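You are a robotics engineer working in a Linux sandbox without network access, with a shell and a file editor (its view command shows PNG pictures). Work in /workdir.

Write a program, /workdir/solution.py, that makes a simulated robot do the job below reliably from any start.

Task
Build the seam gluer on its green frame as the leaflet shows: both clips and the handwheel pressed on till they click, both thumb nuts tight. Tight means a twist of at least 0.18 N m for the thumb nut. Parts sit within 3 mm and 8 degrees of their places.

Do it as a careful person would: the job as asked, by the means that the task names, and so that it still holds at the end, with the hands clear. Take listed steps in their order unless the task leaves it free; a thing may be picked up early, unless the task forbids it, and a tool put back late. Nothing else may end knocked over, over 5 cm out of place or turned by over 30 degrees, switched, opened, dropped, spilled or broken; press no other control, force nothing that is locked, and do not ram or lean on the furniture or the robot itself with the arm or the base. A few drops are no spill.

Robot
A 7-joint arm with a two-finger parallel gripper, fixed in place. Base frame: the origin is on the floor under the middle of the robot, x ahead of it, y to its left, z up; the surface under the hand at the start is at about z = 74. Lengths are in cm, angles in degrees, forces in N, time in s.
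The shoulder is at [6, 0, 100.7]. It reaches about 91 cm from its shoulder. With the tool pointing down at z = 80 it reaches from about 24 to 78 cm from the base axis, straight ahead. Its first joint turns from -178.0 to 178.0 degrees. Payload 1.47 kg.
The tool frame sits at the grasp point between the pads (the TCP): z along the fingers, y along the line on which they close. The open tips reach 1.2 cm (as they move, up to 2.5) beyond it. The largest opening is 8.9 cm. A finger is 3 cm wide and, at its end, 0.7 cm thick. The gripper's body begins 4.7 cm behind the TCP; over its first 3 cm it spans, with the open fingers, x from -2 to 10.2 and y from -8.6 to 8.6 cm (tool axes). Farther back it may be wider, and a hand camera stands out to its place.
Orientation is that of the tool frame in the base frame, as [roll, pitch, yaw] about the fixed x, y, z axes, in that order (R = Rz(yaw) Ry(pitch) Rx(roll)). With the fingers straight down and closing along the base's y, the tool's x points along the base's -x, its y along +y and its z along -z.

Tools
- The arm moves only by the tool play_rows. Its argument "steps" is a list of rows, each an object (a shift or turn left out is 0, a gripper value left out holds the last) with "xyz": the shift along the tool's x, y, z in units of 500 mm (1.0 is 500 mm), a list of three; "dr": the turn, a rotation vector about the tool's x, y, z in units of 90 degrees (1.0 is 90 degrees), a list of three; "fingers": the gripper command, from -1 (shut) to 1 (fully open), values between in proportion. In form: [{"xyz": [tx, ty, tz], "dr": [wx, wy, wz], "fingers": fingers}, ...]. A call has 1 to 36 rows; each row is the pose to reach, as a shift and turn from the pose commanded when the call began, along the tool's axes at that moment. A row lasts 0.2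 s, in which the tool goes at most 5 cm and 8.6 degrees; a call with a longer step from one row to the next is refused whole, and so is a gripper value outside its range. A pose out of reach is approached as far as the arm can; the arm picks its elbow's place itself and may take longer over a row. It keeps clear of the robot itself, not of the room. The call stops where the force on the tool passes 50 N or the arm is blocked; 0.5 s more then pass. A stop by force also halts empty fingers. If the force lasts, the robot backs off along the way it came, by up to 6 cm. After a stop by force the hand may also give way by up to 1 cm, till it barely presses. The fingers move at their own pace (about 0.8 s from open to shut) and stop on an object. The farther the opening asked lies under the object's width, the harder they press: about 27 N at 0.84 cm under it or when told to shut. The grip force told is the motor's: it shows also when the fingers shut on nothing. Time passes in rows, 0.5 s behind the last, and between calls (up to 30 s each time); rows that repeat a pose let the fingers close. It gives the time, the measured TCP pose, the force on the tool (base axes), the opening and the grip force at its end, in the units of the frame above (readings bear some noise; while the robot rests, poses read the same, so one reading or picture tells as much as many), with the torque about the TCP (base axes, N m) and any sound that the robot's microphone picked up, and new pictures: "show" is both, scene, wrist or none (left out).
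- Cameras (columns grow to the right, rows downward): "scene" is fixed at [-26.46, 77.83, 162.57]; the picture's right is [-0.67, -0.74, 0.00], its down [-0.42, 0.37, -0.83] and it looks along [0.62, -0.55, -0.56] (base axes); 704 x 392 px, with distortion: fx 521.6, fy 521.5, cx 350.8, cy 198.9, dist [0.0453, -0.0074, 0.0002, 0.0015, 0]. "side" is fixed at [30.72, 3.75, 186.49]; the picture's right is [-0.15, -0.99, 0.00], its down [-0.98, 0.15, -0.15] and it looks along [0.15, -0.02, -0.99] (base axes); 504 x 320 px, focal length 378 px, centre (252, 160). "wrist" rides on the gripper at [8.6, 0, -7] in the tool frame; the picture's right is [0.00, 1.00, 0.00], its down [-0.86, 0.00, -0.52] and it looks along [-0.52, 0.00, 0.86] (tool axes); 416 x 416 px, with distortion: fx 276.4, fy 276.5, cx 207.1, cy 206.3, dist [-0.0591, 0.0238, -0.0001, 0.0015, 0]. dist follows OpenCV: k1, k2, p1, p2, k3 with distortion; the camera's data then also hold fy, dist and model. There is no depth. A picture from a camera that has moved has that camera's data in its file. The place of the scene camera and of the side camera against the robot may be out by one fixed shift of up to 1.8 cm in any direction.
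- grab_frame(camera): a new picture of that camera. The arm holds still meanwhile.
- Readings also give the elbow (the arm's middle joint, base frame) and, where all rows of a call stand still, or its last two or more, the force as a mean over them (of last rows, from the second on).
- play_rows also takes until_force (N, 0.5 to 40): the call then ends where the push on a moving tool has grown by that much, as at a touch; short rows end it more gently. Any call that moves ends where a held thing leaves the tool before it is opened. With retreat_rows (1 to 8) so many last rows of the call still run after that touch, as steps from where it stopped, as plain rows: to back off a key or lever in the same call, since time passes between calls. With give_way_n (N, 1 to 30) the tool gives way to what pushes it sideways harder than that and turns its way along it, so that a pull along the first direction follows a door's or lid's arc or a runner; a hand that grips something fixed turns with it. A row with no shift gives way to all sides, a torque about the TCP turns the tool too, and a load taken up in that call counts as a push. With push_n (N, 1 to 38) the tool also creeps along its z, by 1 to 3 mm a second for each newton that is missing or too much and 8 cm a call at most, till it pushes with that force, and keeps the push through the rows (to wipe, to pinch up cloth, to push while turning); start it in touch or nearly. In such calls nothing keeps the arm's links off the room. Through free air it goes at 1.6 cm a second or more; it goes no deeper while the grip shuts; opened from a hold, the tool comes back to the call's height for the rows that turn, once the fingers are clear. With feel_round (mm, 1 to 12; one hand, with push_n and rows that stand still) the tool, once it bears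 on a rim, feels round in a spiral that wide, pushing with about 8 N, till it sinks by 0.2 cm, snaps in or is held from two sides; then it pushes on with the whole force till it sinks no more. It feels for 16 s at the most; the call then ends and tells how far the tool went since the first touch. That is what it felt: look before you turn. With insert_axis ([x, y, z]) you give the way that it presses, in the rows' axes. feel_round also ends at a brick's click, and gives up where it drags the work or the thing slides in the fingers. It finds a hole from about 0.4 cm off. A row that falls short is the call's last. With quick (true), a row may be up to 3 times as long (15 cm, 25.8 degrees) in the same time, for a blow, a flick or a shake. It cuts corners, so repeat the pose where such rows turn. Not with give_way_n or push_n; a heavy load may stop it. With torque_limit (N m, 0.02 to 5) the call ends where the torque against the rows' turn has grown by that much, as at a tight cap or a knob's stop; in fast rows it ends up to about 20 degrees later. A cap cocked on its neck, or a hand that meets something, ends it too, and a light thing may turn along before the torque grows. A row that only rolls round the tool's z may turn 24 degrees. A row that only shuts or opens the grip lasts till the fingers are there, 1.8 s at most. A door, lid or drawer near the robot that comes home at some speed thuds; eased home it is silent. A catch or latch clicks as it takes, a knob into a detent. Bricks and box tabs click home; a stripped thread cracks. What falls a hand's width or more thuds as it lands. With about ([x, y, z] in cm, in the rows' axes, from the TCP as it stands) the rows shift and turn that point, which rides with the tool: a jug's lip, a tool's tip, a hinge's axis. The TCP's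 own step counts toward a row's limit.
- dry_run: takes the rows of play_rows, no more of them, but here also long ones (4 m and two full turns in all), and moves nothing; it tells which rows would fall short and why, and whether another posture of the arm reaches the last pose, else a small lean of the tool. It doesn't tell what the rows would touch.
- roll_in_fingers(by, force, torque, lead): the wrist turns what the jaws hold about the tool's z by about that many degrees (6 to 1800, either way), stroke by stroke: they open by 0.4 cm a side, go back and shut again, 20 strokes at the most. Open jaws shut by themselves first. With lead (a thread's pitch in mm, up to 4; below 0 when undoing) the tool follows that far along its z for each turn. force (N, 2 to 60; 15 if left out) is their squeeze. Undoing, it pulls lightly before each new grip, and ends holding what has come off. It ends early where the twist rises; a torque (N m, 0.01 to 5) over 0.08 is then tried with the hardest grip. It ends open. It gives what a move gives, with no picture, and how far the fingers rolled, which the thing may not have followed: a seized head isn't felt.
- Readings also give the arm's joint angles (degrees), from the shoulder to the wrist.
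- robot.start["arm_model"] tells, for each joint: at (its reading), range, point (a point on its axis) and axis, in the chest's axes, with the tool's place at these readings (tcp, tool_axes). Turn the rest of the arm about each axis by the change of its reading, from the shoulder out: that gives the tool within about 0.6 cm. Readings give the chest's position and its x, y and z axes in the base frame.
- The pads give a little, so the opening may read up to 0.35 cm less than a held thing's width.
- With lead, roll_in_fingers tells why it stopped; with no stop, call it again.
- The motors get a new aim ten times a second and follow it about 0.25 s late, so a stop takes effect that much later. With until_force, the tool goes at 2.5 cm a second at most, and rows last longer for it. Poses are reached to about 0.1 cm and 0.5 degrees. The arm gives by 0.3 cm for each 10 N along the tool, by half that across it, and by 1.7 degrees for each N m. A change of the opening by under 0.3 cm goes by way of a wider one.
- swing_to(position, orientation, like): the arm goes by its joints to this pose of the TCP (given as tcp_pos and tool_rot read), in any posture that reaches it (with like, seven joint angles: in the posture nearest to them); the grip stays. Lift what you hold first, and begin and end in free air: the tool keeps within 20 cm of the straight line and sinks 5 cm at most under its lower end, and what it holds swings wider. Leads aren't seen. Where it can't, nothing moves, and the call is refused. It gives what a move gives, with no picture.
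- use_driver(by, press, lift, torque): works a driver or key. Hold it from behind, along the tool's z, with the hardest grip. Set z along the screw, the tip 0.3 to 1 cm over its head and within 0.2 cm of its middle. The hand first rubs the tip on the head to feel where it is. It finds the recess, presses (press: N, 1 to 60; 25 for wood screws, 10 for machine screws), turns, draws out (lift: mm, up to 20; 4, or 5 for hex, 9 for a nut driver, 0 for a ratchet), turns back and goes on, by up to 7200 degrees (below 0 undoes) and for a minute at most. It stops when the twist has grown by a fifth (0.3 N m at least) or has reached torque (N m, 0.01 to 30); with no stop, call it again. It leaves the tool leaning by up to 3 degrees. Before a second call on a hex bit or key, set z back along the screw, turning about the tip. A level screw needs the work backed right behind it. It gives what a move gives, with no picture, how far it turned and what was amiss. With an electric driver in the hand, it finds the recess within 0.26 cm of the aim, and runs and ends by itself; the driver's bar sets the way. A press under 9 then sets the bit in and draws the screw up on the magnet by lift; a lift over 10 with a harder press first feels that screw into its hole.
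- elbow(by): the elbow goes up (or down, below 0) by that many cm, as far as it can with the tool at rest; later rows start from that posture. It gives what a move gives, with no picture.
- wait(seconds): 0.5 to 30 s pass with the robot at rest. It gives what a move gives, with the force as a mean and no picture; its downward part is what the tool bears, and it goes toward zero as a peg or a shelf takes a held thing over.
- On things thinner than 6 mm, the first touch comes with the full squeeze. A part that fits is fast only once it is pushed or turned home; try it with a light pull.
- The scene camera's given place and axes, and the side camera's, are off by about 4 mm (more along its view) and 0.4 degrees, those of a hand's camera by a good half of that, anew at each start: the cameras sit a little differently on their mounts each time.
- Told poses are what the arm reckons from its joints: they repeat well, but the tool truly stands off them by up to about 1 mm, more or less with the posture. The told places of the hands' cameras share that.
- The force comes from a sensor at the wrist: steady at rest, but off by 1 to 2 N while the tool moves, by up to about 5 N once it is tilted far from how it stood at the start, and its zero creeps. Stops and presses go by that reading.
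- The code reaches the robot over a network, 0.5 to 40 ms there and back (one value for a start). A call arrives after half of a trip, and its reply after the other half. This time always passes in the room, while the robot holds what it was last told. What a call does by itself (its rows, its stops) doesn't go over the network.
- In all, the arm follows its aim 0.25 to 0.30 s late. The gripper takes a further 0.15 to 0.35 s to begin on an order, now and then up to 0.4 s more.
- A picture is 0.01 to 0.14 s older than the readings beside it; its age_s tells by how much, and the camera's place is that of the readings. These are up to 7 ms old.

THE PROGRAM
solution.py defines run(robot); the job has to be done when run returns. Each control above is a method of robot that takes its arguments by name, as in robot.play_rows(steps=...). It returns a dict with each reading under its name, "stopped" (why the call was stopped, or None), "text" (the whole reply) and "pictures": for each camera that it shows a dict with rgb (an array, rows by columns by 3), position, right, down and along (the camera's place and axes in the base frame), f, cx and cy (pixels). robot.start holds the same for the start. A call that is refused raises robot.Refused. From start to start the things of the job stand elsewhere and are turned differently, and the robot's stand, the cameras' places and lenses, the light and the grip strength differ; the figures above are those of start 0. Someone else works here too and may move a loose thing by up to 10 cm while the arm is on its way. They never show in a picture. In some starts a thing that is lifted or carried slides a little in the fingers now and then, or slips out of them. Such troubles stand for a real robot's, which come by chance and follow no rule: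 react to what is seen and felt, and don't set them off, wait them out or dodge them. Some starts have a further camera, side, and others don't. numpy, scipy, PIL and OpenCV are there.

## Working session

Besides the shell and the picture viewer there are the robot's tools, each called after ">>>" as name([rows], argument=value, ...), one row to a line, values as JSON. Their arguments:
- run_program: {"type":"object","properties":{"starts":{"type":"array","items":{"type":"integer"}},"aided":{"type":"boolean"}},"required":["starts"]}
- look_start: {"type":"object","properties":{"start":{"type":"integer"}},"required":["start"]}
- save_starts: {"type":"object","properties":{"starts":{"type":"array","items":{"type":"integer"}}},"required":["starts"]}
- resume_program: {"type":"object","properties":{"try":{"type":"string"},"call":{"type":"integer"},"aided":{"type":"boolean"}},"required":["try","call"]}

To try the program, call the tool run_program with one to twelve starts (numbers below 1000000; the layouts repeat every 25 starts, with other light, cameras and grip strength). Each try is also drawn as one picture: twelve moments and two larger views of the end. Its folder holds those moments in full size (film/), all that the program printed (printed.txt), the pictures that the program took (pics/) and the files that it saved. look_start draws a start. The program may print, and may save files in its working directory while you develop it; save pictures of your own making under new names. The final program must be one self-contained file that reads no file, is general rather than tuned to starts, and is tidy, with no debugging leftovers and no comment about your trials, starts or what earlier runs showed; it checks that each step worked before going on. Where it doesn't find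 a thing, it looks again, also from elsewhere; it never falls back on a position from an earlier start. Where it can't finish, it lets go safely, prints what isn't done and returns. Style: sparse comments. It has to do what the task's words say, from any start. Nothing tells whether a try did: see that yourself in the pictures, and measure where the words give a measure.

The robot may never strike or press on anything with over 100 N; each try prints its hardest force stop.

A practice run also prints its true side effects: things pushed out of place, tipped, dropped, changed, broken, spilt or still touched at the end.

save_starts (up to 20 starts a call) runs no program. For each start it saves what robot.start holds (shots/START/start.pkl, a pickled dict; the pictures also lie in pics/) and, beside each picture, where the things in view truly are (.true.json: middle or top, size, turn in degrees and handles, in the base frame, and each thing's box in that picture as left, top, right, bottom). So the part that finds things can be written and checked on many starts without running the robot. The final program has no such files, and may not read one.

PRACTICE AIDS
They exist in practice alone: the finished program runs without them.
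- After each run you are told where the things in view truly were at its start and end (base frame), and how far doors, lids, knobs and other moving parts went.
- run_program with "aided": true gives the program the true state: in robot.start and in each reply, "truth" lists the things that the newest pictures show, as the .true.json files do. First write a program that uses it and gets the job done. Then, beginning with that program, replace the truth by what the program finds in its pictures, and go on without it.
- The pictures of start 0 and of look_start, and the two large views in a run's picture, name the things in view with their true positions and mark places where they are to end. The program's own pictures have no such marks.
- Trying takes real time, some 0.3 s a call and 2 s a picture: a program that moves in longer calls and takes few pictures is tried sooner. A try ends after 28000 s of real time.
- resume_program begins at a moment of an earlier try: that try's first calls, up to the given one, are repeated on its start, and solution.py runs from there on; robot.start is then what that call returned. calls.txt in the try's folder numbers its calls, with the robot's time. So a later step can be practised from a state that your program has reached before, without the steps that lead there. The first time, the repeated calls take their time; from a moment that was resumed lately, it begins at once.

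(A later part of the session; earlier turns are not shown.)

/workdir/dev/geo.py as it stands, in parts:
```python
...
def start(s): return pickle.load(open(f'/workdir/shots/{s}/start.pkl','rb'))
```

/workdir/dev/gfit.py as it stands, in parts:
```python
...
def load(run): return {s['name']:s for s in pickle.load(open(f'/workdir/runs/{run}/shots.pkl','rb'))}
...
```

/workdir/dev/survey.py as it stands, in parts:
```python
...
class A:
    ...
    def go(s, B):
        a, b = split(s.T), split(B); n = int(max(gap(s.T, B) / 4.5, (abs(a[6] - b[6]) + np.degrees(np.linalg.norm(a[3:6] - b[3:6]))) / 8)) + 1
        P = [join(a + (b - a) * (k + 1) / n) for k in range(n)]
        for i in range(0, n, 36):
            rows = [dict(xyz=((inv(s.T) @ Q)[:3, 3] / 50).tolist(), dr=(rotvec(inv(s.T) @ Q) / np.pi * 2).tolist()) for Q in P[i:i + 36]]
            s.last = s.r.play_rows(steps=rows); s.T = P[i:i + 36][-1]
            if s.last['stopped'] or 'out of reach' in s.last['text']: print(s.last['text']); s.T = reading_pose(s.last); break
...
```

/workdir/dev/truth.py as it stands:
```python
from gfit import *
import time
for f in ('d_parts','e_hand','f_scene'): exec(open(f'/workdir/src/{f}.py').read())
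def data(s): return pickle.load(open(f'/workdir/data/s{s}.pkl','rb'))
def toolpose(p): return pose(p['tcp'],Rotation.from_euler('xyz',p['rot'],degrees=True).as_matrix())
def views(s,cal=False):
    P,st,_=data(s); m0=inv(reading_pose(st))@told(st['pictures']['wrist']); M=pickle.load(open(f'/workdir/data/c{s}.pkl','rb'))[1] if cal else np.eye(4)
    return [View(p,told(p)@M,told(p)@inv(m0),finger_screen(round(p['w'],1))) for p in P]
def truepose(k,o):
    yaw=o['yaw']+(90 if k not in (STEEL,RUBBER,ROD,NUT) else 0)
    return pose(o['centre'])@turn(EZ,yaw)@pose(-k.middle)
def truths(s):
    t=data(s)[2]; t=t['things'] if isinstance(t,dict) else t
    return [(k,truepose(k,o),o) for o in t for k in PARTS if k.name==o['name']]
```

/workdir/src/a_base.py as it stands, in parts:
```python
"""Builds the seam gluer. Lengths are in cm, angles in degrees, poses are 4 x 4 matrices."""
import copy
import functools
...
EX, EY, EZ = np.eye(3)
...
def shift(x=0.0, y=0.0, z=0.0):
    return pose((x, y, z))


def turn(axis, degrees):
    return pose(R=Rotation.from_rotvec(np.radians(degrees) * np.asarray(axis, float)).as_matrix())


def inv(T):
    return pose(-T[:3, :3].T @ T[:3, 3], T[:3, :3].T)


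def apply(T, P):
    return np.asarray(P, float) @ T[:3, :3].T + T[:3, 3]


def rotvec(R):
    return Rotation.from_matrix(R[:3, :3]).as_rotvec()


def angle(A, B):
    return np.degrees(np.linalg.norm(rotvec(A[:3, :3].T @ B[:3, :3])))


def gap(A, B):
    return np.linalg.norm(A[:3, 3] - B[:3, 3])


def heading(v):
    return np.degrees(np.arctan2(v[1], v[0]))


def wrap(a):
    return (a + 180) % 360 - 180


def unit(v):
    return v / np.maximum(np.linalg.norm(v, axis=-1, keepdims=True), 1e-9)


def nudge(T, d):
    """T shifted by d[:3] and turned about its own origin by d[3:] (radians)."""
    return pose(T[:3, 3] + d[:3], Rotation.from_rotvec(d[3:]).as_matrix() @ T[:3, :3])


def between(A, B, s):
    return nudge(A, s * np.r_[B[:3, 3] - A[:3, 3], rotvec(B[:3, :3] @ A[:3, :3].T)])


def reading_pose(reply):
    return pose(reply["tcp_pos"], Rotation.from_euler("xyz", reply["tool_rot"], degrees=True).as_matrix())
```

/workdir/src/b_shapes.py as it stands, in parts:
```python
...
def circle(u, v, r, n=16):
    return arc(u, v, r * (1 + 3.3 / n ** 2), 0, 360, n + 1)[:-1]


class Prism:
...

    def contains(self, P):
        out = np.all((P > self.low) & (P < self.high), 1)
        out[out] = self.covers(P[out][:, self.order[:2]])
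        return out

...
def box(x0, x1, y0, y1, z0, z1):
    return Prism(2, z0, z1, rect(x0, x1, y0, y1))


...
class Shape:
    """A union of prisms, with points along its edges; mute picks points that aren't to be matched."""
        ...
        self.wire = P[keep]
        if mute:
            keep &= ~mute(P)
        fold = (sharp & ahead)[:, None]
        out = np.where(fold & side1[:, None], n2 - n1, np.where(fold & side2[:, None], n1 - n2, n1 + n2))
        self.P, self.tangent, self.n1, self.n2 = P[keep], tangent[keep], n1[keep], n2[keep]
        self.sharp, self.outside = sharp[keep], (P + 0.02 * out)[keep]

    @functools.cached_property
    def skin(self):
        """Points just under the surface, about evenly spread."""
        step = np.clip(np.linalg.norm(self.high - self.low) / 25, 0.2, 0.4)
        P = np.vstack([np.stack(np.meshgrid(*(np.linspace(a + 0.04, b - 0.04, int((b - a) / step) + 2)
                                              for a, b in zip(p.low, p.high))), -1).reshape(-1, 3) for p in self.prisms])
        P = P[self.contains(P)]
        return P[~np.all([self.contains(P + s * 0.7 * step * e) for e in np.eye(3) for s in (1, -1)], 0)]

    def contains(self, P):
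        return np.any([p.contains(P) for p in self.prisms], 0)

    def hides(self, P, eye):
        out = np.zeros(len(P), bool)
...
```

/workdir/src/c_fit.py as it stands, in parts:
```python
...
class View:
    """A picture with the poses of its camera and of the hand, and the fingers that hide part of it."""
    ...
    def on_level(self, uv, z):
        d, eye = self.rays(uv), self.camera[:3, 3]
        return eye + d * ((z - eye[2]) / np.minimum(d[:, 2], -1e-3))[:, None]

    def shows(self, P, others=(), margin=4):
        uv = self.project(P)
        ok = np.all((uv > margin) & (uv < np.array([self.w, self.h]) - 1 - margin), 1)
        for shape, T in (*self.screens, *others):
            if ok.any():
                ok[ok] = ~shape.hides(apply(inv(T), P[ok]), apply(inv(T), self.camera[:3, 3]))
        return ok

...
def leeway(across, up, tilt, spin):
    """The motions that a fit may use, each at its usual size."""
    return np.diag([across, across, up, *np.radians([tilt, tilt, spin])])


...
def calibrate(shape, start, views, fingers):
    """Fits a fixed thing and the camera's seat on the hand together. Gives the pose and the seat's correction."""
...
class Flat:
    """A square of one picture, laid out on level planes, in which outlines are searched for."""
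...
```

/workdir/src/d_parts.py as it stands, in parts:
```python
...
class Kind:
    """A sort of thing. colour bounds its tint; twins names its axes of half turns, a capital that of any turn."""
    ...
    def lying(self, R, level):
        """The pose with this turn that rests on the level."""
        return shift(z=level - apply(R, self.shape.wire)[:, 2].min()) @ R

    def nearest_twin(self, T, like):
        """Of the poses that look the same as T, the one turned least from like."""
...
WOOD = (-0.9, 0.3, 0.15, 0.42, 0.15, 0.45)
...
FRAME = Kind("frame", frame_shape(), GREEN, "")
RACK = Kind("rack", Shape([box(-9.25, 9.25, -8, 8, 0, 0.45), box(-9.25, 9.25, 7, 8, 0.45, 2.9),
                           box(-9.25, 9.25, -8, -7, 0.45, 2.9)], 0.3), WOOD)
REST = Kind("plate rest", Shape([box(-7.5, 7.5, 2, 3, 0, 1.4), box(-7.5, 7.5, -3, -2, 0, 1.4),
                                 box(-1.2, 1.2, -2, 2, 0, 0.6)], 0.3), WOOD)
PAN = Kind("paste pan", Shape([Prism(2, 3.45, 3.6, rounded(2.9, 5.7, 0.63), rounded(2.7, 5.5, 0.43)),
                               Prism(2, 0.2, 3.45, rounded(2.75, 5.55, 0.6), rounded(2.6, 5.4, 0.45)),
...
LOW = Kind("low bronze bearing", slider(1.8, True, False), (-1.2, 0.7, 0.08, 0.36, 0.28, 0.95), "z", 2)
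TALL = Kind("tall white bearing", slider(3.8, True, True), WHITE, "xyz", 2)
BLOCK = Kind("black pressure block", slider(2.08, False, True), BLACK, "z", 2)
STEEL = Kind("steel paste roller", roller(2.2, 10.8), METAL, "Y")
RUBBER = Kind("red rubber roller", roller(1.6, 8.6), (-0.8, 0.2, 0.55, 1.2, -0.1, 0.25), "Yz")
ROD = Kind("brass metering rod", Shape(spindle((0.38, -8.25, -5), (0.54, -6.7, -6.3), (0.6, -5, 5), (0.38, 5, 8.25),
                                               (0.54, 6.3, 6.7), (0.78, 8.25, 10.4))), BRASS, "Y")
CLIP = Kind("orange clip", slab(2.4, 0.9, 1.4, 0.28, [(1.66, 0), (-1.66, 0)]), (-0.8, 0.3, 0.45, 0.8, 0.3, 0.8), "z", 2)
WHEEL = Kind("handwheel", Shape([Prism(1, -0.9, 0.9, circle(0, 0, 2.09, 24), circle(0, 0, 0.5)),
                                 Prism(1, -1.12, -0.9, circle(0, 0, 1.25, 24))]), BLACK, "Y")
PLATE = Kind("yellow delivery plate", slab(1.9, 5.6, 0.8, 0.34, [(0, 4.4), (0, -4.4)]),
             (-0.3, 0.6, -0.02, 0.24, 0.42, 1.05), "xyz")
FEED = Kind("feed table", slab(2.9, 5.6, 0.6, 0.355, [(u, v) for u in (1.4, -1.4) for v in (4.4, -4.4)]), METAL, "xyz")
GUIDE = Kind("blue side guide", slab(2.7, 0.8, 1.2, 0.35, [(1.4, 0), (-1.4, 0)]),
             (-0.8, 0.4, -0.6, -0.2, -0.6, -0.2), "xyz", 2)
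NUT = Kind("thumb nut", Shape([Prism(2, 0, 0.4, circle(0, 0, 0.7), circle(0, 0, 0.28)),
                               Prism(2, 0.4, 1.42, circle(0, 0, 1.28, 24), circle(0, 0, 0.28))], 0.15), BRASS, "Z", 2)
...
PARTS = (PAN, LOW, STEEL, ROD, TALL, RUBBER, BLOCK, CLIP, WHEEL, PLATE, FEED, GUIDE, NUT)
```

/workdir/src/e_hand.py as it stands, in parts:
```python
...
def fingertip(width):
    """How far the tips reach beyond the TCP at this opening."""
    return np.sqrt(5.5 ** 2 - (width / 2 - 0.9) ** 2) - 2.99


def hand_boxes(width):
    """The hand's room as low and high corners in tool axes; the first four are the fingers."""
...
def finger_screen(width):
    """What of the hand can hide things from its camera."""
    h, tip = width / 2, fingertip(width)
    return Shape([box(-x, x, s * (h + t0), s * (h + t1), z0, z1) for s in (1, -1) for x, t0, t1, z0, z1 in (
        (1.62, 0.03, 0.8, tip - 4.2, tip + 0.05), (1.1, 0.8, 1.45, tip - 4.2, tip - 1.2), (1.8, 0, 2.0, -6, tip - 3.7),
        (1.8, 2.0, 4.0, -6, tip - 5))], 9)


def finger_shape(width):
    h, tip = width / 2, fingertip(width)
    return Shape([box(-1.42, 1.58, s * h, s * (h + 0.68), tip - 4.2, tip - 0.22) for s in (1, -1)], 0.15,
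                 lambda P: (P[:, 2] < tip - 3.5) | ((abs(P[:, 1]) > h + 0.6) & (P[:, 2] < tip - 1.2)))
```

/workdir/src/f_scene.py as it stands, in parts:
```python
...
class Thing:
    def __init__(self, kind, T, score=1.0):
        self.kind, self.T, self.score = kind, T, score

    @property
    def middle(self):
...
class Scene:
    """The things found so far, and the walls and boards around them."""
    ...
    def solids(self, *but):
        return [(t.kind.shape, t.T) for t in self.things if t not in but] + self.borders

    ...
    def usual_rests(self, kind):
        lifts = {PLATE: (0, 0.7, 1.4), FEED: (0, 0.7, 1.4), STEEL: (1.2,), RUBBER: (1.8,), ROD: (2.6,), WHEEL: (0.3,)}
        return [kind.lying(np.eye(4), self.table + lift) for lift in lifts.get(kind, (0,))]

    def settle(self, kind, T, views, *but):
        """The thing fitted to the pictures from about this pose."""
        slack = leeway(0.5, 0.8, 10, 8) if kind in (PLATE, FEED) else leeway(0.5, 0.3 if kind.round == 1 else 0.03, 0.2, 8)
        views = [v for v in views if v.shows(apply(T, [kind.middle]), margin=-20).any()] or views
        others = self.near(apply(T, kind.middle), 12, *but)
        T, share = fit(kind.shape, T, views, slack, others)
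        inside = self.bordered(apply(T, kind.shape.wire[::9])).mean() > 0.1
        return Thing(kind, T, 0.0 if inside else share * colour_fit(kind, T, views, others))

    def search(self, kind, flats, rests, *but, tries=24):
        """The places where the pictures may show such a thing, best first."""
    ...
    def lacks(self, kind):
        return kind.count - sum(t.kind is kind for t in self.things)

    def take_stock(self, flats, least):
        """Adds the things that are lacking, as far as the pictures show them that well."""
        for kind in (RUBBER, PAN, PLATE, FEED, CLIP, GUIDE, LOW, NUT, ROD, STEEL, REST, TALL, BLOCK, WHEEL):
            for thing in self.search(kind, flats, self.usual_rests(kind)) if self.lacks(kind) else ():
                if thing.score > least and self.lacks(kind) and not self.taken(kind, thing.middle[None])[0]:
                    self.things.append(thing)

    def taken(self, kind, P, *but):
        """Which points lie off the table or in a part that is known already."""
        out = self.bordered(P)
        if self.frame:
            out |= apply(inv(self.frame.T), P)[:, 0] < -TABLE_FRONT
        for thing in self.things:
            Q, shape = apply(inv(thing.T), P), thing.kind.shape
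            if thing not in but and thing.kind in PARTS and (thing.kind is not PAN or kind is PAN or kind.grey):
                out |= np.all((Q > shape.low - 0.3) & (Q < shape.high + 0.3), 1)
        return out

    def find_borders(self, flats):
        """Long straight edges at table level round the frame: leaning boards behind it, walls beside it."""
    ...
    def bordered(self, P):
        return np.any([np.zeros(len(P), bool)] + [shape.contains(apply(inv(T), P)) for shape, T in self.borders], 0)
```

```bash
cd /workdir; python - <<'E'
import pickle,numpy as np
for s in (0,4,7):
    st=pickle.load(open(f'data/s{s}.pkl','rb'))[1]; print(st['chest position'] if 'chest position' in st else list(st), st['tcp_pos'])
print(st['arm_model'])
E
cat > src/g_arm.py <<'E'


# ---------------------------------------------------------------- the arm

SHOULDER = np.array([6.0, 0.0, 100.7])
UPPER_ARM, FOREARM, FULL_OPENING = 29.77, 35.12, 8.88
DOWN = pose(R=np.diag([1.0, -1.0, -1.0]))


class Mishap(Exception):
    """Something went wrong that another attempt may mend."""


def tool(p, yaw, lean=0.0):
    """The tool pointing down with its camera toward yaw, its tip leaning toward the camera's side."""
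    return pose(p) @ turn(EZ, yaw) @ turn(EY, -lean) @ DOWN


def around(radius, azimuth, z):
    return np.r_[SHOULDER[:2] + radius * turn(EZ, azimuth)[:2, 0], z]


def split(T):
    """Place, tilt and heading, the heading counted so that the wrist doesn't wind up."""
    axis, azimuth = np.cross(-EZ, T[:3, 2]), heading(T[:3, 3] - SHOULDER)
    tilt = unit(axis) * np.arctan2(np.linalg.norm(axis), -T[2, 2])
    return np.r_[T[:3, 3], tilt, azimuth + wrap(heading(Rotation.from_rotvec(-tilt).apply(T[:3, 0])) - azimuth)]


def join(c):
    return pose(c[:3], Rotation.from_rotvec(c[3:6]).as_matrix()) @ turn(EZ, c[6]) @ DOWN


def line(A, B, step):
    """The poses after A on the way to B."""
    a, b = split(A), split(B)
    n = int(max(gap(A, B) / step, (abs(a[6] - b[6]) + np.degrees(np.linalg.norm(a[3:6] - b[3:6]))) / 8)) + 1
    return [join(a + (b - a) * (k + 1) / n) for k in range(n)]


def wrist(T):
    z = T[:3, 2]
    back = SHOULDER - T[:3, 3]
    return T[:3, 3] - 24.7 * z + 7.6 * unit(back - (back @ z) * z)


def strain(T):
    """How awkward the pose is for the arm: 0 at ease, infinite beyond its reach or its wrist's range."""
    out = wrist(T) - SHOULDER
    length, twist = np.linalg.norm(out), abs(split(T)[6] - heading(T[:3, 3] - SHOULDER))
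    if not 14 < length < 64.6 or twist > 155:
        return np.inf
    bend = np.degrees(np.arccos((FOREARM ** 2 + length ** 2 - UPPER_ARM ** 2) / (2 * FOREARM * length)))
    forearm = turn(EZ, heading(out)) @ turn(EY, bend + 12.7 - np.degrees(np.arcsin(out[2] / length)))
    along, aside, up = T[:3, 2] @ forearm[:3, :3]
    flex = np.degrees(np.arccos(np.clip(along, -1, 1)))
    if flex < 8 or up > 0.3 * abs(aside):
        return np.inf
    return max(length - 62.5, 0) + max(25 - flex, 0) / 10 + max(twist - 95, 0) / 40


def camera_pose(picture):
    U, _, V = np.linalg.svd(np.array([picture["right"], picture["down"], picture["along"]], float).T)
    return pose(picture["position"], U @ V)


class Arm:
    def __init__(self, robot):
        self.robot, self.reply, self.heard = robot, robot.start, ""
        self.mount = inv(self.pose) @ camera_pose(robot.start["pictures"]["wrist"])
        self.correction = np.eye(4)

    @property
    def pose(self):
        return reading_pose(self.reply)

    @property
    def width(self):
        return self.reply["gripper_width"]

    def call(self, name, **arguments):
        """Gives whether the call ran to its end."""
        try:
            self.reply = getattr(self.robot, name)(**arguments)
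        except self.robot.Refused as refusal:
            raise Mishap(f"the robot refused a move ({refusal})") from None
        self.heard += self.reply["text"]
        return not self.reply["stopped"] and "out of reach" not in self.reply["text"]

    def follow(self, poses, opening=None, **options):
        fingers = {} if opening is None else {"fingers": float(np.clip(2 * opening / FULL_OPENING - 1, -1, 1))}
        for i in range(0, len(poses), 36):
            steps = [inv(self.pose) @ T for T in poses[i:i + 36]]
            steps[0] = between(np.eye(4), steps[0], min(1, 4.9 / (gap(steps[0], np.eye(4)) + 1e-9), 8.5 / (angle(steps[0], np.eye(4)) + 1e-9)))
            rows = [{"xyz": (S[:3, 3] / 50).tolist(), "dr": (rotvec(S) * 2 / np.pi).tolist(), **fingers} for S in steps]
            if not self.call("play_rows", steps=rows, **options):
                return False
        return True

    def move(self, *goals, opening=None):
        """Through free air, by way of each goal."""
        poses = [self.pose]
        for goal in goals:
            poses += line(poses[-1], goal, 4.0)
        if not self.follow(poses[1:], opening):
            raise Mishap("a move fell short")

    def trim(self, goal):
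        for _ in range(3):
            if gap(self.pose, goal) > 0.035 or angle(self.pose, goal) > 0.4:
                self.move(goal)

    def probe(self, goal, force, step):
        """Toward the goal till something resists. Gives whether the way was free."""
        return self.follow(line(self.pose, goal, step), until_force=force)

    def push(self, force, seconds, **options):
        self.follow([self.pose] * round(seconds / 0.2), push_n=force, **options)

    def fingers(self, opening):
        self.follow([self.pose] * 2, opening)

    def look(self):
        picture = self.robot.grab_frame(camera="wrist")["pictures"]["wrist"]
        camera = camera_pose(picture)
        return View(picture, camera @ self.correction, camera @ inv(self.mount), finger_screen(round(self.width, 1)))
E
grep -rhi "click\|sound" runs/*/printed.txt | head -3; sed -n 1,12p runs/006_start2/calls.txt | cut -c1-220
```

```text
[-0.01, -0.0, 100.71] [36.75, -28.17, 112.69]
[-0.01, -0.0, 100.7] [37.5, -1.65, 110.85]
[0.01, 0.01, 100.71] [33.98, 11.86, 114.38]
{'at': [66.43, -37.33, -26.75, 115.83, -16.0, 97.92, -137.7], 'range': [[-175.0, 175.0], [-116.0, 118.0], [-175.0, 175.0], [-3.0, 181.0], [-175.0, 175.0], [-95.0, 178.0], [-175.0, 175.0]], 'point': [[6.0, 0.0, 0.0], [6.0, 0.0, 0.0], [-1.11, -16.28, 23.3], [2.55, -13.81, 26.14], [28.3, 6.71, 38.34], [28.3, 6.71, 38.34], [33.95, 11.84, 28.67]], 'axis': [[0.0, 0.0, 1.0], [-0.9166, 0.3999, 0.0], [-0.2425, -0.5558, 0.7952], [-0.6753, 0.6852, 0.2729], [0.7326, 0.666, 0.1409], [-0.6727, 0.7399, 0.0001], [0.0023, 0.0022, -1.0]], 'slides': [False, False, False, False, False, False, False], 'tcp': [33.98, 11.88, 13.69], 'tool_axes': [[-1.0, 0.0005, -0.0023], [0.0005, 1.0, 0.0022], [0.0023, 0.0022, -1.0]]}
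1 2.3 s play_rows
2 6.4 s swing_to
3 8.9 s play_rows
4 10.3 s play_rows
5 11.2 s play_rows
6 12.1 s play_rows
7 17.4 s play_rows
8 17.4 s grab_frame
9 18.5 s play_rows
10 20.1 s play_rows
11 21.4 s play_rows
12 22.3 s play_rows
```

```bash
cd /workdir; python - <<'E'
s=open('src/g_arm.py').read()
a=s.index("            steps[0] = between("); b=s.index("            rows = [")
s=s[:a]+s[b:]
s=s.replace("np.linalg.norm(a[3:6] - b[3:6]))) / 8))","np.linalg.norm(a[3:6] - b[3:6]))) / 7.5))")
open('src/g_arm.py','w').write(s)
s=open('src/b_shapes.py').read()
s=s.replace("""    def contains(self, P):
        return np.any([p.contains""","""    @functools.cached_property
    def cloud(self):
        return np.vstack([self.wire, self.skin])

    def contains(self, P):
        return np.any([p.contains""")
open('src/b_shapes.py','w').write(s)
s=open('src/d_parts.py').read()
s=s.replace("""PAN = Kind(""","""CRADLE = Kind("wheel cradle", Shape([box(-2.6, 2.6, -1.6, 1.6, 0, 1.2)], 0.3), WOOD)
PAN = Kind(""")
open('src/d_parts.py','w').write(s)
s=open('src/f_scene.py').read()
s=s.replace("""        self.kind, self.T, self.score = kind, T, score
""","""        self.kind, self.T, self.score = kind, T, score
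        self.loose, self.shunned = kind in PARTS, []
""")
s=s.replace("""        T, share = fit(kind.shape, T, views, slack, others)
""","""        reach = int(np.clip(0.7 * views[0].f[0] / min(gap(v.camera, T) for v in views), 5, 14))
        T, share = fit(kind.shape, T, views, slack, others, (reach, 5, 3, 2, 1.5))
""")
open('src/f_scene.py','w').write(s)
E
cat > src/h_plan.py <<'E'


# ---------------------------------------------------------------- choosing a grip

RESTS = [np.eye(4), turn(EX, 90), turn(EX, -90), turn(EY, 90), turn(EY, -90), turn(EX, 180)]
HOVER, HOME = 7.0, np.array([50.0, 0.0])
Plan = collections.namedtuple("Plan", "cost at grip width opening place goal drop")


def raised(T, by):
    return shift(z=by) @ T


def resting(kind, T):
    """The same pose named so that it lies most nearly in one of RESTS, and that rest's number."""
    ways = [(kind.nearest_twin(T, turn(EZ, yaw) @ R), k) for k, R in enumerate(RESTS) for yaw in range(0, 360, 30)]
    return max(ways, key=lambda way: (way[0] @ inv(RESTS[way[1]]))[2, 2] - 1e-4 * way[1])


@functools.lru_cache(None)
def grips(kind, rest):
    """The ways to hold a part that lies so: the tool's pose in the part's axes, the width, and a cost."""
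    found = []
    centre = kind.middle * [1, kind.round != 1, 1]
    spun = kind.round is not None and abs(RESTS[rest][2, kind.round]) > 0.9
    for yaw in range(0, 360, 30 if spun else 90):
        axes = turn(EZ, -yaw) @ RESTS[rest] @ pose(-centre)
        P = apply(axes, kind.shape.cloud)
        floor, local = P[:, 2].min(), P[abs(P[:, 0]) < 3.2]
        low, high = local[:, 1].min(), local[:, 1].max()
        width, tip = high - low, fingertip(min(high - low, FULL_OPENING))
        faces = local[local[:, 1] < low + 0.06], local[local[:, 1] > high - 0.06]
        top = min(face[:, 2].max() for face in faces)
        bites = np.unique(np.minimum([0.5, 0.7, 0.95, 1.25, 1.6, 2.1], top - floor - 0.14)) if width < 7.5 else ()
        for lean, offset, bite in itertools.product(range(-45, 46, 15) , (0, -0.6, 0.6, -1.2, 1.2), bites):
            side = 1.55 * np.sin(np.radians(lean))
            T = tool((offset + side, (low + high) / 2, top - bite + abs(side)), 0, lean) @ shift(z=-tip)
            if all(holds(apply(inv(T), face), face[:, 0], tip) for face in faces):
                if room_between(apply(inv(T), P[::3]), hand_boxes(width)[6:]) > 0.3:
                    cost = abs(lean) / 18 + 1.3 * abs(offset) + 1.5 * max(1.3 - bite, 0) + 0.3 * max(bite - 1.6, 0)
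                    found.append((inv(axes) @ T, width, cost))
    return found


def holds(face, across, tip):
    """Whether a pad covers this face well, on both sides of the part's middle."""
    inside = np.minimum(1.5 - abs(face[:, 0]), tip - face[:, 2])
    return inside.max() > 0.27 and across[inside > 0].min() < 0.3 and across[inside > 0].max() > -0.3


def room_between(P, boxes):
    P = P[np.all((P > boxes[:, 0].min(0) - 2) & (P < boxes[:, 1].max(0) + 2), 1)]
    outside = np.maximum(np.maximum(boxes[:, :1] - P, P - boxes[:, 1:]), 0)
    return np.sqrt(np.sum(outside ** 2, 2).min(initial=4.0))


class Room:
    """What the hand has to keep clear of."""

    def __init__(self, scene, *but):
        self.scene = scene
        self.cloud = np.vstack([apply(t.T, t.kind.shape.cloud) for t in scene.things if t not in but])
        self.tall = self.cloud[self.cloud[:, 2] > scene.table + 4][::4]

    def clearance(self, T, opening):
        boxes = hand_boxes(opening)
        corners = apply(T, np.vstack([np.where(pick, boxes[:, 1], boxes[:, 0]) for pick in itertools.product((0, 1), repeat=3)]))
        forearm = wrist(T) + np.outer((0, 5, 10, 15, 20), unit(SHOULDER - wrist(T)))
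        margin = np.vstack([EX, EY, -EY])
        bulk = np.vstack([(corners[:, None] + 0.8 * margin).reshape(-1, 3), forearm[0] + 6.5 * margin])
        if corners[:, 2].min() < self.scene.table + 0.03 or self.scene.bordered(bulk).any():
            return 0.0
        if forearm[0, 2] < self.scene.table + 20 and cKDTree(forearm).query(self.tall)[0].min() < 6:
            return 0.0
        return room_between(apply(inv(T), self.cloud), boxes)

    def tightness(self, poses, opening, least=0.08):
        """The cost of passing through these poses."""
        narrowest = np.inf
        for T in poses:
            narrowest = min(narrowest, self.clearance(T, opening))
            if narrowest < least or strain(T) == np.inf:
                return np.inf
        return 3 * max(0.5 - narrowest, 0)

    def aloft(self, T, hanging=4.0):
        """An upright pose above T, from which the hand can turn and travel freely."""
        c = split(T)
        c[2:6] = max(c[2], self.scene.table + 15.5 + hanging), 0, 0, 0
        ring = np.c_[circle(0, 0, 13.5), np.full(16, -2.0)]
        for _ in range(40):
            if np.linalg.norm(wrist(join(c)) - SHOULDER) > 63 or self.scene.bordered(c[:3] + ring).any():
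                c[:2] += unit(HOME - c[:2])
        return join(c)

    def way_up(self, T, height):
        top = raised(T, height)
        return [raised(T, z) for z in np.linspace(0, height, int(height / 2.5) + 2)] + line(top, self.aloft(top), 5.0)[:-1]


class Place:
    """Where a part is to go. It comes down by lead, and may be let go up to drop above."""

    def __init__(self, kind, T, lead, drop=0.0, sideways=(0, 0, 0), cost=0.0):
        self.kind, self.T, self.lead, self.drop, self.cost = kind, T, lead, drop, cost
        self.sideways, self.seat = np.array(sideways, float), None

    def goals(self):
        return [self.T @ turn(EZ, a) for a in range(0, 360, 30)] if self.kind is NUT and self.seat is not None else [
            self.T @ S for S in self.kind.twins]

    def rate(self, room, at, width):
        """The cost of putting the part here with the tool at that pose, and the height to let go at."""
        if at[2, 2] > -0.6 or strain(at) == np.inf:
            return np.inf, 0.0
        for drop in np.arange(0, self.drop + 0.01, 0.1):
            T = raised(at, drop)
            if room.tightness([T], width) + room.tightness([T], width + 0.45) < np.inf:
                poses = [T, raised(T, 2.5)] + room.way_up(pose(self.sideways) @ T, self.lead - drop)
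                return self.cost + strain(at) + 2.5 * drop + room.tightness(poses, width + 0.45), drop
        return np.inf, 0.0


def takes(kind, T, rest):
    """Poses at which the part may be taken to lie, since it is round or turns into the closing fingers."""
    middle = pose(apply(T, kind.middle))
    if kind.round == 1 and rest == 0:
        return [(T @ turn(EY, roll), abs(roll) / 15, 0.0) for roll in (0, -10, 10, -20, 20)]
    skews = (0,) if kind.round is not None else (0, -11, 11, -22, 22)
    return [(middle @ turn(EZ, skew) @ inv(middle) @ T, abs(skew) / 4, abs(np.sin(np.radians(skew))) * 3.6) for skew in skews]


def choose_plan(room, thing, places, limit=np.inf):
    """The cheapest way to take the thing and put it at one of the places, or None."""
    T, rest = resting(thing.kind, thing.T)
    options = []
    for (U, extra, wider), (grip, width, cost) in itertools.product(takes(thing.kind, T, rest), grips(thing.kind, rest)):
        at = U @ grip
        shun = sum(4 for S in thing.shunned if gap(S, at) < 0.9 and angle(S, at) < 25)
        options.append((cost + extra + shun, at, grip, width, wider))
    best, ratings = None, {}
    for cost, at, grip, width, wider in sorted(options, key=lambda option: option[0]):
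        if cost >= limit:
            break
        cost += strain(at)
        if cost >= limit or room.tightness([at], width) == np.inf:
            continue
        openings = [(min(width + wider + spare, FULL_OPENING), fee) for spare, fee in ((1.5, 0), (0.7, 0.8))]
        fee, opening = min((fee + room.tightness(room.way_up(at, HOVER), opening), opening) for opening, fee in openings)
        if cost + fee >= limit:
            continue
        if id(grip) not in ratings:
            ratings[id(grip)] = min(((*place.rate(room, goal @ grip, width), place, goal) for place in places for goal in place.goals()),
                                    key=lambda rating: rating[0])
        more, drop, place, goal = ratings[id(grip)]
        if cost + fee + more < limit:
            limit = cost + fee + more
            best = Plan(limit, at, grip, width, opening, place, goal, drop)
    return best


def spare_places(room, thing):
    """Places on a free patch of the table, where the part can be put down and taken afresh."""
    kind, table = thing.kind, room.scene.table
    spots = np.array([around(r, a, table) for r in range(36, 64, 2) for a in range(-40, 41, 3)])
    free = cKDTree(room.cloud[:, :2]).query(spots[:, :2])[0]
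    ring = np.c_[circle(0, 0, 13), np.ones(16)]
    free *= [not room.scene.bordered(spot + ring).any() for spot in spots] & ~room.scene.taken(kind, spots - [5, 0, 0])
    wanted = 10 + np.linalg.norm(kind.shape.high - kind.shape.low) / 3
    spot = spots[np.argmax(np.minimum(free, wanted) - 0.02 * np.linalg.norm(spots - thing.middle, axis=1))]
    places = []
    for k, R in enumerate(RESTS):
        if resting(kind, R)[1] == k and (k == 0 or resting(kind, thing.T)[1] != 0):
            for yaw in range(0, 360, 30):
                T = kind.lying(turn(EZ, yaw) @ R, table)
                places.append(Place(kind, shift(*(spot - apply(T, kind.middle))[:2]) @ T, 5.0, 0.3, cost=(0, 6, 6, 6, 6, 12)[k]))
    return places
E
sed -i 's/^import copy/import collections\nimport copy/' src/a_base.py
cat > src/i_work.py <<'E'


# ---------------------------------------------------------------- the job

# The leaflet's steps: the part, its seats in the frame's axes, the height where it first meets anything,
# and how far above its seat it may be let go where the fingers have no room.
STEPS = (
    (PAN, [(0, 0, 0.93)], 7.4, 0.3),
    (LOW, [(0, -7.42, 3.93), (0, 7.42, 3.93)], 12.5, 1.0),
    (STEEL, [(0, 0, 5.67)], 13.0, 0.2),
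    (ROD, [(2.76, 0, 6.55)], 13.0, 1.9),
    (TALL, [(0, -7.42, 5.73), (0, 7.42, 5.73)], 12.5, 0.3),
    (RUBBER, [(0, 0, 9.47)], 13.0, 0.2),
    (BLOCK, [(0, -7.42, 9.55), (0, 7.42, 9.55)], 12.5, 0.3),
    (CLIP, [(0, -7.42, 11.68), (0, 7.42, 11.68)], 12.5, 0.0),
    (WHEEL, [(0, -10.1, 5.67)], 5.67, 0.0),
    (PLATE, [(6.23, 0, 6.9)], 8.2, 0.7),
    (FEED, [(-5.52, 0, 7.35)], 10.55, 2.7),
    (GUIDE, [(-5.52, -4.4, 7.95), (-5.52, 4.4, 7.95)], 10.55, 0.2),
    (NUT, [(-6.92, -4.4, 9.15), (-6.92, 4.4, 9.15)], 10.55, 0.0),
)


class Job:
    def __init__(self, robot):
        self.arm, self.scene = Arm(robot), Scene(74.0)
        self.held = self.grip = None

    # Moving and looking

    def room(self, *but):
        return Room(self.scene, self.held, *but)

    def travel(self, goal, opening=None):
        start, room, hanging = self.arm.pose, self.room(), 4.0
        if self.held:
            hanging = max(hanging, apply(inv(self.grip), self.held.kind.shape.wire)[:, 2].max())
        elif room.tightness(line(start, goal, 3.0), max(self.arm.width, opening or 0), 1.5) < np.inf:
            return self.arm.move(goal, opening=opening)
        if opening is None or opening < self.arm.width:
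            return self.arm.move(room.aloft(start, hanging), room.aloft(goal, hanging), goal, opening=opening)
        self.arm.move(room.aloft(start, hanging))
        self.arm.move(room.aloft(goal, hanging), goal, opening=opening)

    def views_from(self, poses):
        views = []
        for T in poses:
            if not self.scene.frame:
                self.arm.move(T, opening=FULL_OPENING)
            elif self.room().tightness([T], FULL_OPENING, 1.0) < np.inf:
                self.travel(T, FULL_OPENING)
            else:
                continue
            views.append(self.arm.look())
        return views

    def flats(self, views):
        return [Flat(v, v.on_level([[v.c[0], 0.8 * v.c[1]]], self.scene.table)[0], min(42, 1.25 * (v.camera[2, 3] - self.scene.table)))
                for v in views]

    def sweep(self, turned=0):
        z = self.scene.table
        near = [tool(around(45, a + turned, z + 28), a + turned) for a in (-50, -27, -2, 22, 46)]
        far = [tool(around(60, a + turned, z + 24.5), a + turned, 31) for a in (52, 36, 18, -2, -24)]
        return self.views_from(near + far)

    def survey(self):
        scene = self.scene
        self.arm.call("swing_to", position=[50, 0, 108], orientation=[180, 0, 0], like=[0, 0, 0, 97, 0, 88, 0])
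        views = []
        for turned in (0, 10, -10):
            views += self.sweep(turned)
            found = scene.search(FRAME, self.flats(views), scene.usual_rests(FRAME), tries=3)
            if found and found[0].score > 0.25:
                break
        else:
            raise Mishap("the frame isn't in sight")
        T = pose(found[0].T[:3, 3]) @ turn(EZ, heading(found[0].T[:3, 0]))
        scene.things = [Thing(FRAME, T)]
        scene.frame = scene.things[0]
        scene.find_borders(self.flats(views))
        views += self.views_from([T @ turn(EZ, yaw) @ tool((out, 0, z), 0, lean) for yaw, lean, out, z in (
            (-90, 0, 9, 20), (-45, 20, 0, 19), (0, 0, 9, 20), (0, 25, -2, 20), (45, -10, 8, 22), (90, 0, 9, 20))])
        showing = [v for v in views if v.shows(apply(T, [FRAME.middle]), margin=30).all()]
        scene.frame.T, self.arm.correction = calibrate(FRAME.shape, T, showing, finger_shape(self.arm.width))
        scene.table = scene.frame.T[2, 3]
        for view in views:
            view.camera = view.camera @ self.arm.correction
        flats = self.flats(views)
        scene.take_stock(flats, 0.55)
        scene.take_stock(flats, 0.35)
        scene.add_holders(views)

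    def look_for(self, kind, spot=None):
        """Looks round the spot, then everywhere, till no part of this kind is lacking."""
        scene = self.scene
        looks = [lambda: self.sweep(), lambda: self.sweep(10)]
        if spot is not None:
            radius, azimuth = np.linalg.norm((spot - SHOULDER)[:2]), heading(spot - SHOULDER)
            lean = np.clip(1.5 * (radius - 62), 0, 30)
            above = [tool(around(min(max(radius, 30), 64), azimuth + a, scene.table + 22), azimuth + 4 * a, lean) for a in (-7, 7)]
            looks.insert(0, lambda: self.views_from(above))
        for look in looks:
            views = look()
            scene.recheck(views)
            flats = self.flats(views)
            scene.take_stock(flats, 0.55)
            scene.take_stock(flats, 0.5, fallen=True)
            if scene.loose(kind):
                return
        scene.take_stock(flats, 0.35)
        if not scene.loose(kind):
            raise Mishap(f"no {kind.name} is in sight")

    # Taking

    def plan(self, thing, place):
        room = self.room(thing)
        direct = choose_plan(room, thing, [place], 9.0 if thing.regrips < 2 else 25.0)
        plan = direct or choose_plan(room, thing, spare_places(room, thing), 30.0)
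        if not plan:
            raise Mishap(f"there is no way to take the {thing.kind.name}")
        return plan

    def approach(self, thing, place):
        """Goes above the thing and makes sure where it lies. Gives the plan, or None if it is gone."""
        for _ in range(4):
            plan = self.plan(thing, place)
            if gap(self.arm.pose, raised(plan.at, HOVER)) > 0.3 or angle(self.arm.pose, plan.at) > 3:
                self.travel(raised(plan.at, HOVER), max(plan.opening, 5.5))
            view = self.arm.look()
            seen = self.scene.confirm(thing, [view])
            if not seen:
                self.scene.things.remove(thing)
                self.look_for(thing.kind, thing.middle)
                return None
            thing.T = seen.T
            self.scene.refine_near(thing, [view])
            plan = self.plan(thing, place)
            if gap(self.arm.pose, raised(plan.at, HOVER)) < 1.6 and angle(self.arm.pose, plan.at) < 17:
                break
        else:
            self.travel(raised(plan.at, HOVER), plan.opening)
        return plan

    def take(self, thing, plan):
        arm = self.arm
        arm.move(raised(plan.at, HOVER), opening=plan.opening)
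        arm.probe(raised(plan.at, 1.0), 6, 0.5)
        if gap(arm.pose, raised(plan.at, 1.0)) < 0.3:
            arm.trim(raised(plan.at, 1.0))
            arm.probe(plan.at, 5, 0.2)
        if gap(arm.pose, plan.at) < 0.25:
            arm.fingers(0)
            if -0.45 < arm.width - plan.width < 0.25:
                self.held, self.grip = thing, inv(plan.at @ inv(plan.grip)) @ arm.pose
                arm.follow(line(arm.pose, raised(arm.pose, HOVER), 1.2))
                return self.check_hold(plan)
            arm.fingers(plan.opening)
        thing.shunned.append(plan.at)
        arm.move(raised(arm.pose, HOVER))
        raise Mishap(f"the grip on the {thing.kind.name} failed")

    def check_hold(self, plan):
        if self.arm.width < plan.width - 0.6:
            raise Mishap(f"the {self.held.kind.name} slipped out")

    def see_held(self, view):
        """The pose of the held part, which may have slid or turned between the pads."""
        kind, R = self.held.kind, view.hand[:3, :3]
        start = view.hand @ inv(self.grip)
        slack = np.kron(np.eye(2), R) @ np.diag([0.4, 0.04, 0.4, *np.radians([0.5, 8, 0.5])])
        tries = []
        for dx, dz, tip in ((0, 0, 0), (0, 0.5, 0), (0.6, 0, 0), (-0.6, 0, 0), (0, 0, 14), (0, 0, -14), (0, 1, 0), (0, 0, 30), (0, 0, -30)):
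            guess = nudge(start, np.r_[R @ [dx, 0, dz], np.radians(tip) * R[:, 1]])
            tries.append(fit(kind.shape, guess, [view], slack, (), (9, 5, 3, 2, 1.5, 1.5)))
        T, share = max(tries, key=lambda result: result[1])
        self.grip = inv(T) @ view.hand
        return T, share

    # Putting

    def aim(self, plan):
        """Looks at the held part and its place. Gives the tool's pose that puts the one at the other."""
        view, place = self.arm.look(), plan.place
        T, _ = self.see_held(view)
        goal = plan.goal
        if place.seat is not None:
            others = self.scene.near(place.T[:3, 3], 15, self.held, self.scene.frame) + [(place.kind.shape, T)]
            frame = fit(FRAME.shape, self.scene.frame.T, [view], leeway(0.1, 0.1, 0.1, 0.1), others, (5, 3, 2, 1.5, 1.5))[0]
            goal = frame @ place.seat
        return place.kind.nearest_twin(goal, T) @ self.grip

    def put(self, plan):
        arm, place, thing = self.arm, plan.place, self.held
        start = pose(place.sideways + place.lead * EZ)
        self.travel(start @ plan.goal @ self.grip)
        for _ in range(3):
            self.check_hold(plan)
            at = self.aim(plan)
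            near = gap(arm.pose, start @ at) < 0.4 and angle(arm.pose, at) < 3
            arm.trim(start @ at)
            if near:
                break
        cost, drop = place.rate(self.room(), at, plan.width)
        drop = drop if cost < np.inf else plan.drop
        if place.seat is None or thing.kind not in (CLIP, WHEEL, NUT):
            self.lower(at, drop)
        else:
            {CLIP: self.press_clip, WHEEL: self.press_wheel, NUT: self.screw_nut}[thing.kind](at)
        thing.T = arm.pose @ inv(self.grip)
        arm.fingers(plan.width + 0.55)
        self.held = None
        arm.follow(line(arm.pose, raised(arm.pose, max(place.lead - drop, HOVER)), 1.5))
        thing.T = raised(at @ inv(self.grip), 0)

    def lower(self, at, drop):
        arm = self.arm
        arm.probe(raised(at, drop if drop else -0.1), 7, 0.25)
        if arm.pose[2, 3] - at[2, 3] > drop + 0.25:
            raise Mishap(f"the {self.held.kind.name} met something")

    def press_clip(self, at):
        self.arm.probe(raised(at, -0.6), 30, 0.12)

    def press_wheel(self, at):
        self.arm.probe(pose(0.6 * unit(at[:3, 3] - self.arm.pose[:3, 3])) @ at, 30, 0.15)

    def screw_nut(self, at):
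        self.arm.probe(at, 4, 0.1)
        self.arm.call("roll_in_fingers", by=1800, lead=1.0, torque=0.25)

    def mount(self, kind, seat, mouth, drop):
        scene = self.scene
        place = Place(kind, scene.frame.T @ seat, mouth + 1.0 - seat[2, 3], drop)
        place.seat = seat
        if kind is WHEEL:
            place.lead, place.sideways = 0.0, -3.0 * place.T[:3, 1]
        for _ in range(6):
            if not scene.loose(kind):
                self.look_for(kind)
            thing = min(scene.loose(kind), key=lambda t: len(t.shunned) + 0.01 * gap(t.T, place.T))
            plan = self.approach(thing, place)
            if plan:
                self.take(thing, plan)
                self.put(plan)
                if plan.place is place:
                    thing.loose = False
                    self.inspect(thing)
                    return
                thing.regrips, thing.shunned = thing.regrips + 1, []
        raise Mishap(f"the {kind.name} couldn't be seated")

    def inspect(self, thing):
        view = self.arm.look()
        others = self.scene.near(thing.middle, 15, thing)
        return fit(thing.kind.shape, thing.T, [view], leeway(0.08, 0.4, 3, 1), others, (7, 5, 3, 2, 1.5))

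    def build(self):
        self.survey()
        for kind, seats, mouth, drop in STEPS:
            for seat in seats:
                self.mount(kind, pose(seat), mouth, drop)


def run(robot):
    Job(robot).build()
E
python - <<'E'
s=open('/workdir/src/f_scene.py').read()
s=s.replace("self.loose, self.shunned = kind in PARTS, []","self.loose, self.shunned, self.regrips = kind in PARTS, [], 0")
a=s.index("    def take_stock("); b=s.index("    def taken(")
s=s[:a]+'''    def loose(self, kind):
        return [t for t in self.things if t.kind is kind and t.loose]

    def take_stock(self, flats, least, fallen=False):
        """Adds the things that are lacking, as far as the pictures show them that well."""
        for kind in (RUBBER, PAN, PLATE, FEED, CLIP, GUIDE, LOW, NUT, ROD, STEEL, REST, TALL, BLOCK, WHEEL):
            if self.lacks(kind) and not (fallen and kind is REST):
                rests = self.fallen_rests(kind) if fallen else self.usual_rests(kind)
                for thing in self.search(kind, flats, rests):
                    if thing.score > least and self.lacks(kind) and not self.taken(kind, thing.middle[None])[0]:
                        self.things.append(thing)

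    def add_holders(self, views):
        """The rack under the rollers and the cradle under the handwheel."""
        for kind, holder in ((RUBBER, RACK), (WHEEL, CRADLE)):
            for thing in self.loose(kind):
                T = shift(*thing.T[:2, 3], self.table) @ turn(EZ, heading(thing.T[:3, 1]) - 90)
                self.things.append(self.settle(RACK, T, views) if holder is RACK else Thing(holder, T))

    def confirm(self, thing, views):
        """The thing as these pictures show it near its known pose, or None."""
        kind = thing.kind
        starts = [nudge(thing.T @ S, np.r_[d, 0, 0, 0, np.radians(a)]) for S in kind.lookalikes
                  for d, a in (((0, 0), 0), ((0, 0), 14), ((0, 0), -14), ((0.6, 0), 0), ((-0.6, 0), 0), ((0, 0.6), 0), ((0, -0.6), 0))]
        found = [self.settle(kind, T, views, thing) for T in starts]
        best = max(found, key=lambda t: t.score * (1.06 if angle(t.T, thing.T) < 45 else 1))
        return self.settle(kind, best.T, views, thing) if best.score > 0.4 else None

    def in_sight(self, thing, views):
        P, others = apply(thing.T, thing.kind.shape.wire[::7]) + [0, 0, 0.2], self.solids(thing)
        return [v for v in views if v.shows(P, others).mean() > 0.6]

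    def refine_near(self, centre, views):
        for thing in self.things:
            if thing.loose and thing is not centre and gap(thing.T, centre.T) < 12 and self.in_sight(thing, views):
                seen = self.settle(thing.kind, thing.T, views, thing)
                thing.T = seen.T if seen.score > 0.55 else thing.T

    def recheck(self, views):
        """Forgets the loose parts that are no longer where they were."""
        for thing in [t for t in self.things if t.loose]:
            showing = self.in_sight(thing, views)
            if showing and self.settle(thing.kind, thing.T, showing, thing).score < 0.35:
                self.things.remove(thing)

'''+s[b:]
s=s.replace("""    def settle(self""","""    def fallen_rests(self, kind):
        return [kind.lying(R, self.table) for k, R in enumerate(RESTS) if resting(kind, R)[1] == k]

    def settle(self""")
open('/workdir/src/f_scene.py','w').write(s)
E
cat > dev/all.py <<'E'
from truth import *
for f in ('g_arm','h_plan','i_work'): exec(open(f'/workdir/src/{f}.py').read())
NAME={v:n for n,v in list(globals().items()) if isinstance(v,Kind) and n.isupper()}
def describe(T):
    c=split(T); return f"yaw {c[6]:.0f} tilt {np.degrees(np.linalg.norm(c[3:6])):.0f}"
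E
cat > dev/p1.py <<'E'
from all import *
for s in map(int,sys.argv[1:]):
    V=views(s,True); Tf=pickle.load(open(f'../data/c{s}.pkl','rb'))[0]; F=[Flat(v,v.on_level([[207,170]],74)[0],42) for v in V[:8]]
    S=Scene(Tf[2,3]); S.frame=Thing(FRAME,Tf); S.things=[S.frame]; S.find_borders(F)
    S.things+=[Thing(globals()[n],T) for n,T in pickle.load(open(f'../data/t{s}.pkl','rb'))]; S.add_holders(V)
    J=Job.__new__(Job); J.scene=S; J.held=None; out=[]; t00=time.time()
    for kind,seats,mouth,drop in STEPS:
        for seat in map(pose,seats):
            place=Place(kind,Tf@seat,mouth+1-seat[2,3],drop); place.seat=seat
            if kind is WHEEL: place.lead, place.sideways = 0.0, -3.0 * place.T[:3, 1]
            thing=min(S.loose(kind),key=lambda t:gap(t.T,place.T)); txt=NAME[kind][:3]
            for _ in range(3):
                t0=time.time()
                try: p=J.plan(thing,place)
                except Mishap: txt+=f' NONE@{thing.middle.round(0)}'; break
                if len(sys.argv)==2: print(NAME[kind],f'r {np.linalg.norm((thing.middle-SHOULDER)[:2]):.0f} cost {p.cost:.1f} pick',describe(p.at),f'w {p.width:.1f} op {p.opening:.1f} G',p.grip[:3,3].round(2),'put',describe(p.goal@p.grip),f'drop {p.drop:.1f}','direct' if p.place is place else p.goal[:3,3].round(0),f'{time.time()-t0:.1f}s')
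                txt+=f' {p.cost:.0f}'+('' if p.place is place else '>'); thing.T=p.goal; thing.regrips+=1
                if p.place is place: break
            thing.T=place.T; thing.loose=False; out.append(txt)
    print(s,f'{time.time()-t00:.0f}s',', '.join(out),flush=True)
E
cd dev; export OMP_NUM_THREADS=1; timeout 550 python p1.py 0
```

```text
PAN r 63 cost 0.8 pick yaw 82 tilt 16 w 5.8 op 7.3 G [-0.   -0.15  4.46] put yaw -90 tilt 15 drop 0.0 direct 2.3s
LOW r 31 cost 3.2 pick yaw -5 tilt 0 w 1.9 op 3.4 G [0.   0.   3.81] put yaw -0 tilt 0 drop 0.3 direct 47.2s
STEEL r 54 cost 0.9 pick yaw -90 tilt 0 w 4.4 op 5.9 G [0.   0.   1.65] put yaw -90 tilt 0 drop 0.0 direct 1.8s
ROD r 64 cost 5.4 pick yaw -90 tilt 0 w 1.2 op 2.7 G [0.   0.   2.16] put yaw -90 tilt 0 drop 1.2 direct 47.4s
TALL r 63 cost 1.7 pick yaw -86 tilt 30 w 1.9 op 3.4 G [0.48 0.   5.15] put yaw -0 tilt 30 drop 0.0 direct 2.9s
TALL r 34 cost 0.0 pick yaw 67 tilt 0 w 1.9 op 3.4 G [0.   0.   4.71] put yaw -0 tilt 0 drop 0.0 direct 0.1s
RUBBER r 59 cost 0.0 pick yaw -90 tilt 0 w 3.2 op 4.7 G [0.   0.   1.28] put yaw -90 tilt 0 drop 0.0 direct 0.3s
BLOCK r 43 cost 0.6 pick yaw 69 tilt 0 w 1.9 op 3.4 G [0.   0.   3.64] put yaw -0 tilt 0 drop 0.0 direct 1.0s
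CLIP r 54 cost 1.7 pick yaw -100 tilt 0 w 4.8 op 6.3 G [0.   0.6  2.44] put yaw -90 tilt 0 drop 0.0 direct 1.1s
CLIP r 34 cost 0.4 pick yaw -22 tilt 0 w 4.8 op 6.3 G [0.   0.   2.45] put yaw -90 tilt 0 drop 0.0 direct 0.4s
WHEEL r 77 cost 3.9 pick yaw -91 tilt 20 w 4.2 op 5.7 G [-0.   -0.6   2.29] put yaw -90 tilt 0 drop 0.0 direct 19.9s
PLATE r 72 cost 3.3 pick yaw 86 tilt 15 w 3.8 op 5.3 G [-0.   -0.22  3.04] put yaw -90 tilt 15 drop 0.0 direct 1.2s
FEED r 60 cost 7.9 pick yaw 90 tilt 1 w 5.8 op 7.3 G [0.   0.   2.27] put yaw -90 tilt 0 drop 2.2 direct 36.2s
GUIDE r 49 cost 1.2 pick yaw 123 tilt 0 w 1.6 op 3.1 G [0.   0.   3.01] put yaw -0 tilt 0 drop 0.0 direct 2.0s
GUIDE r 44 cost 0.9 pick yaw -41 tilt 0 w 1.6 op 3.1 G [0.   0.   3.01] put yaw -0 tilt 0 drop 0.0 direct 0.8s
NUT r 66 cost 0.9 pick yaw -60 tilt 15 w 2.6 op 4.1 G [-0.   -0.24  2.95] put yaw -0 tilt 15 drop 0.0 direct 5.8s
NUT r 75 cost 1.1 pick yaw -0 tilt 15 w 2.6 op 4.1 G [-0.24  0.    2.95] put yaw -0 tilt 15 drop 0.0 direct 3.3s
0 175s PAN 1, LOW 3, LOW NONE@[82. 21. 75.], STE 1, ROD 5, TAL 2, TAL 0, RUB 0, BLO 1, BLO NONE@[88. 20. 75.], CLI 2, CLI 0, WHE 4, PLA 3, FEE 8, GUI 1, GUI 1, NUT 1, NUT 1
```

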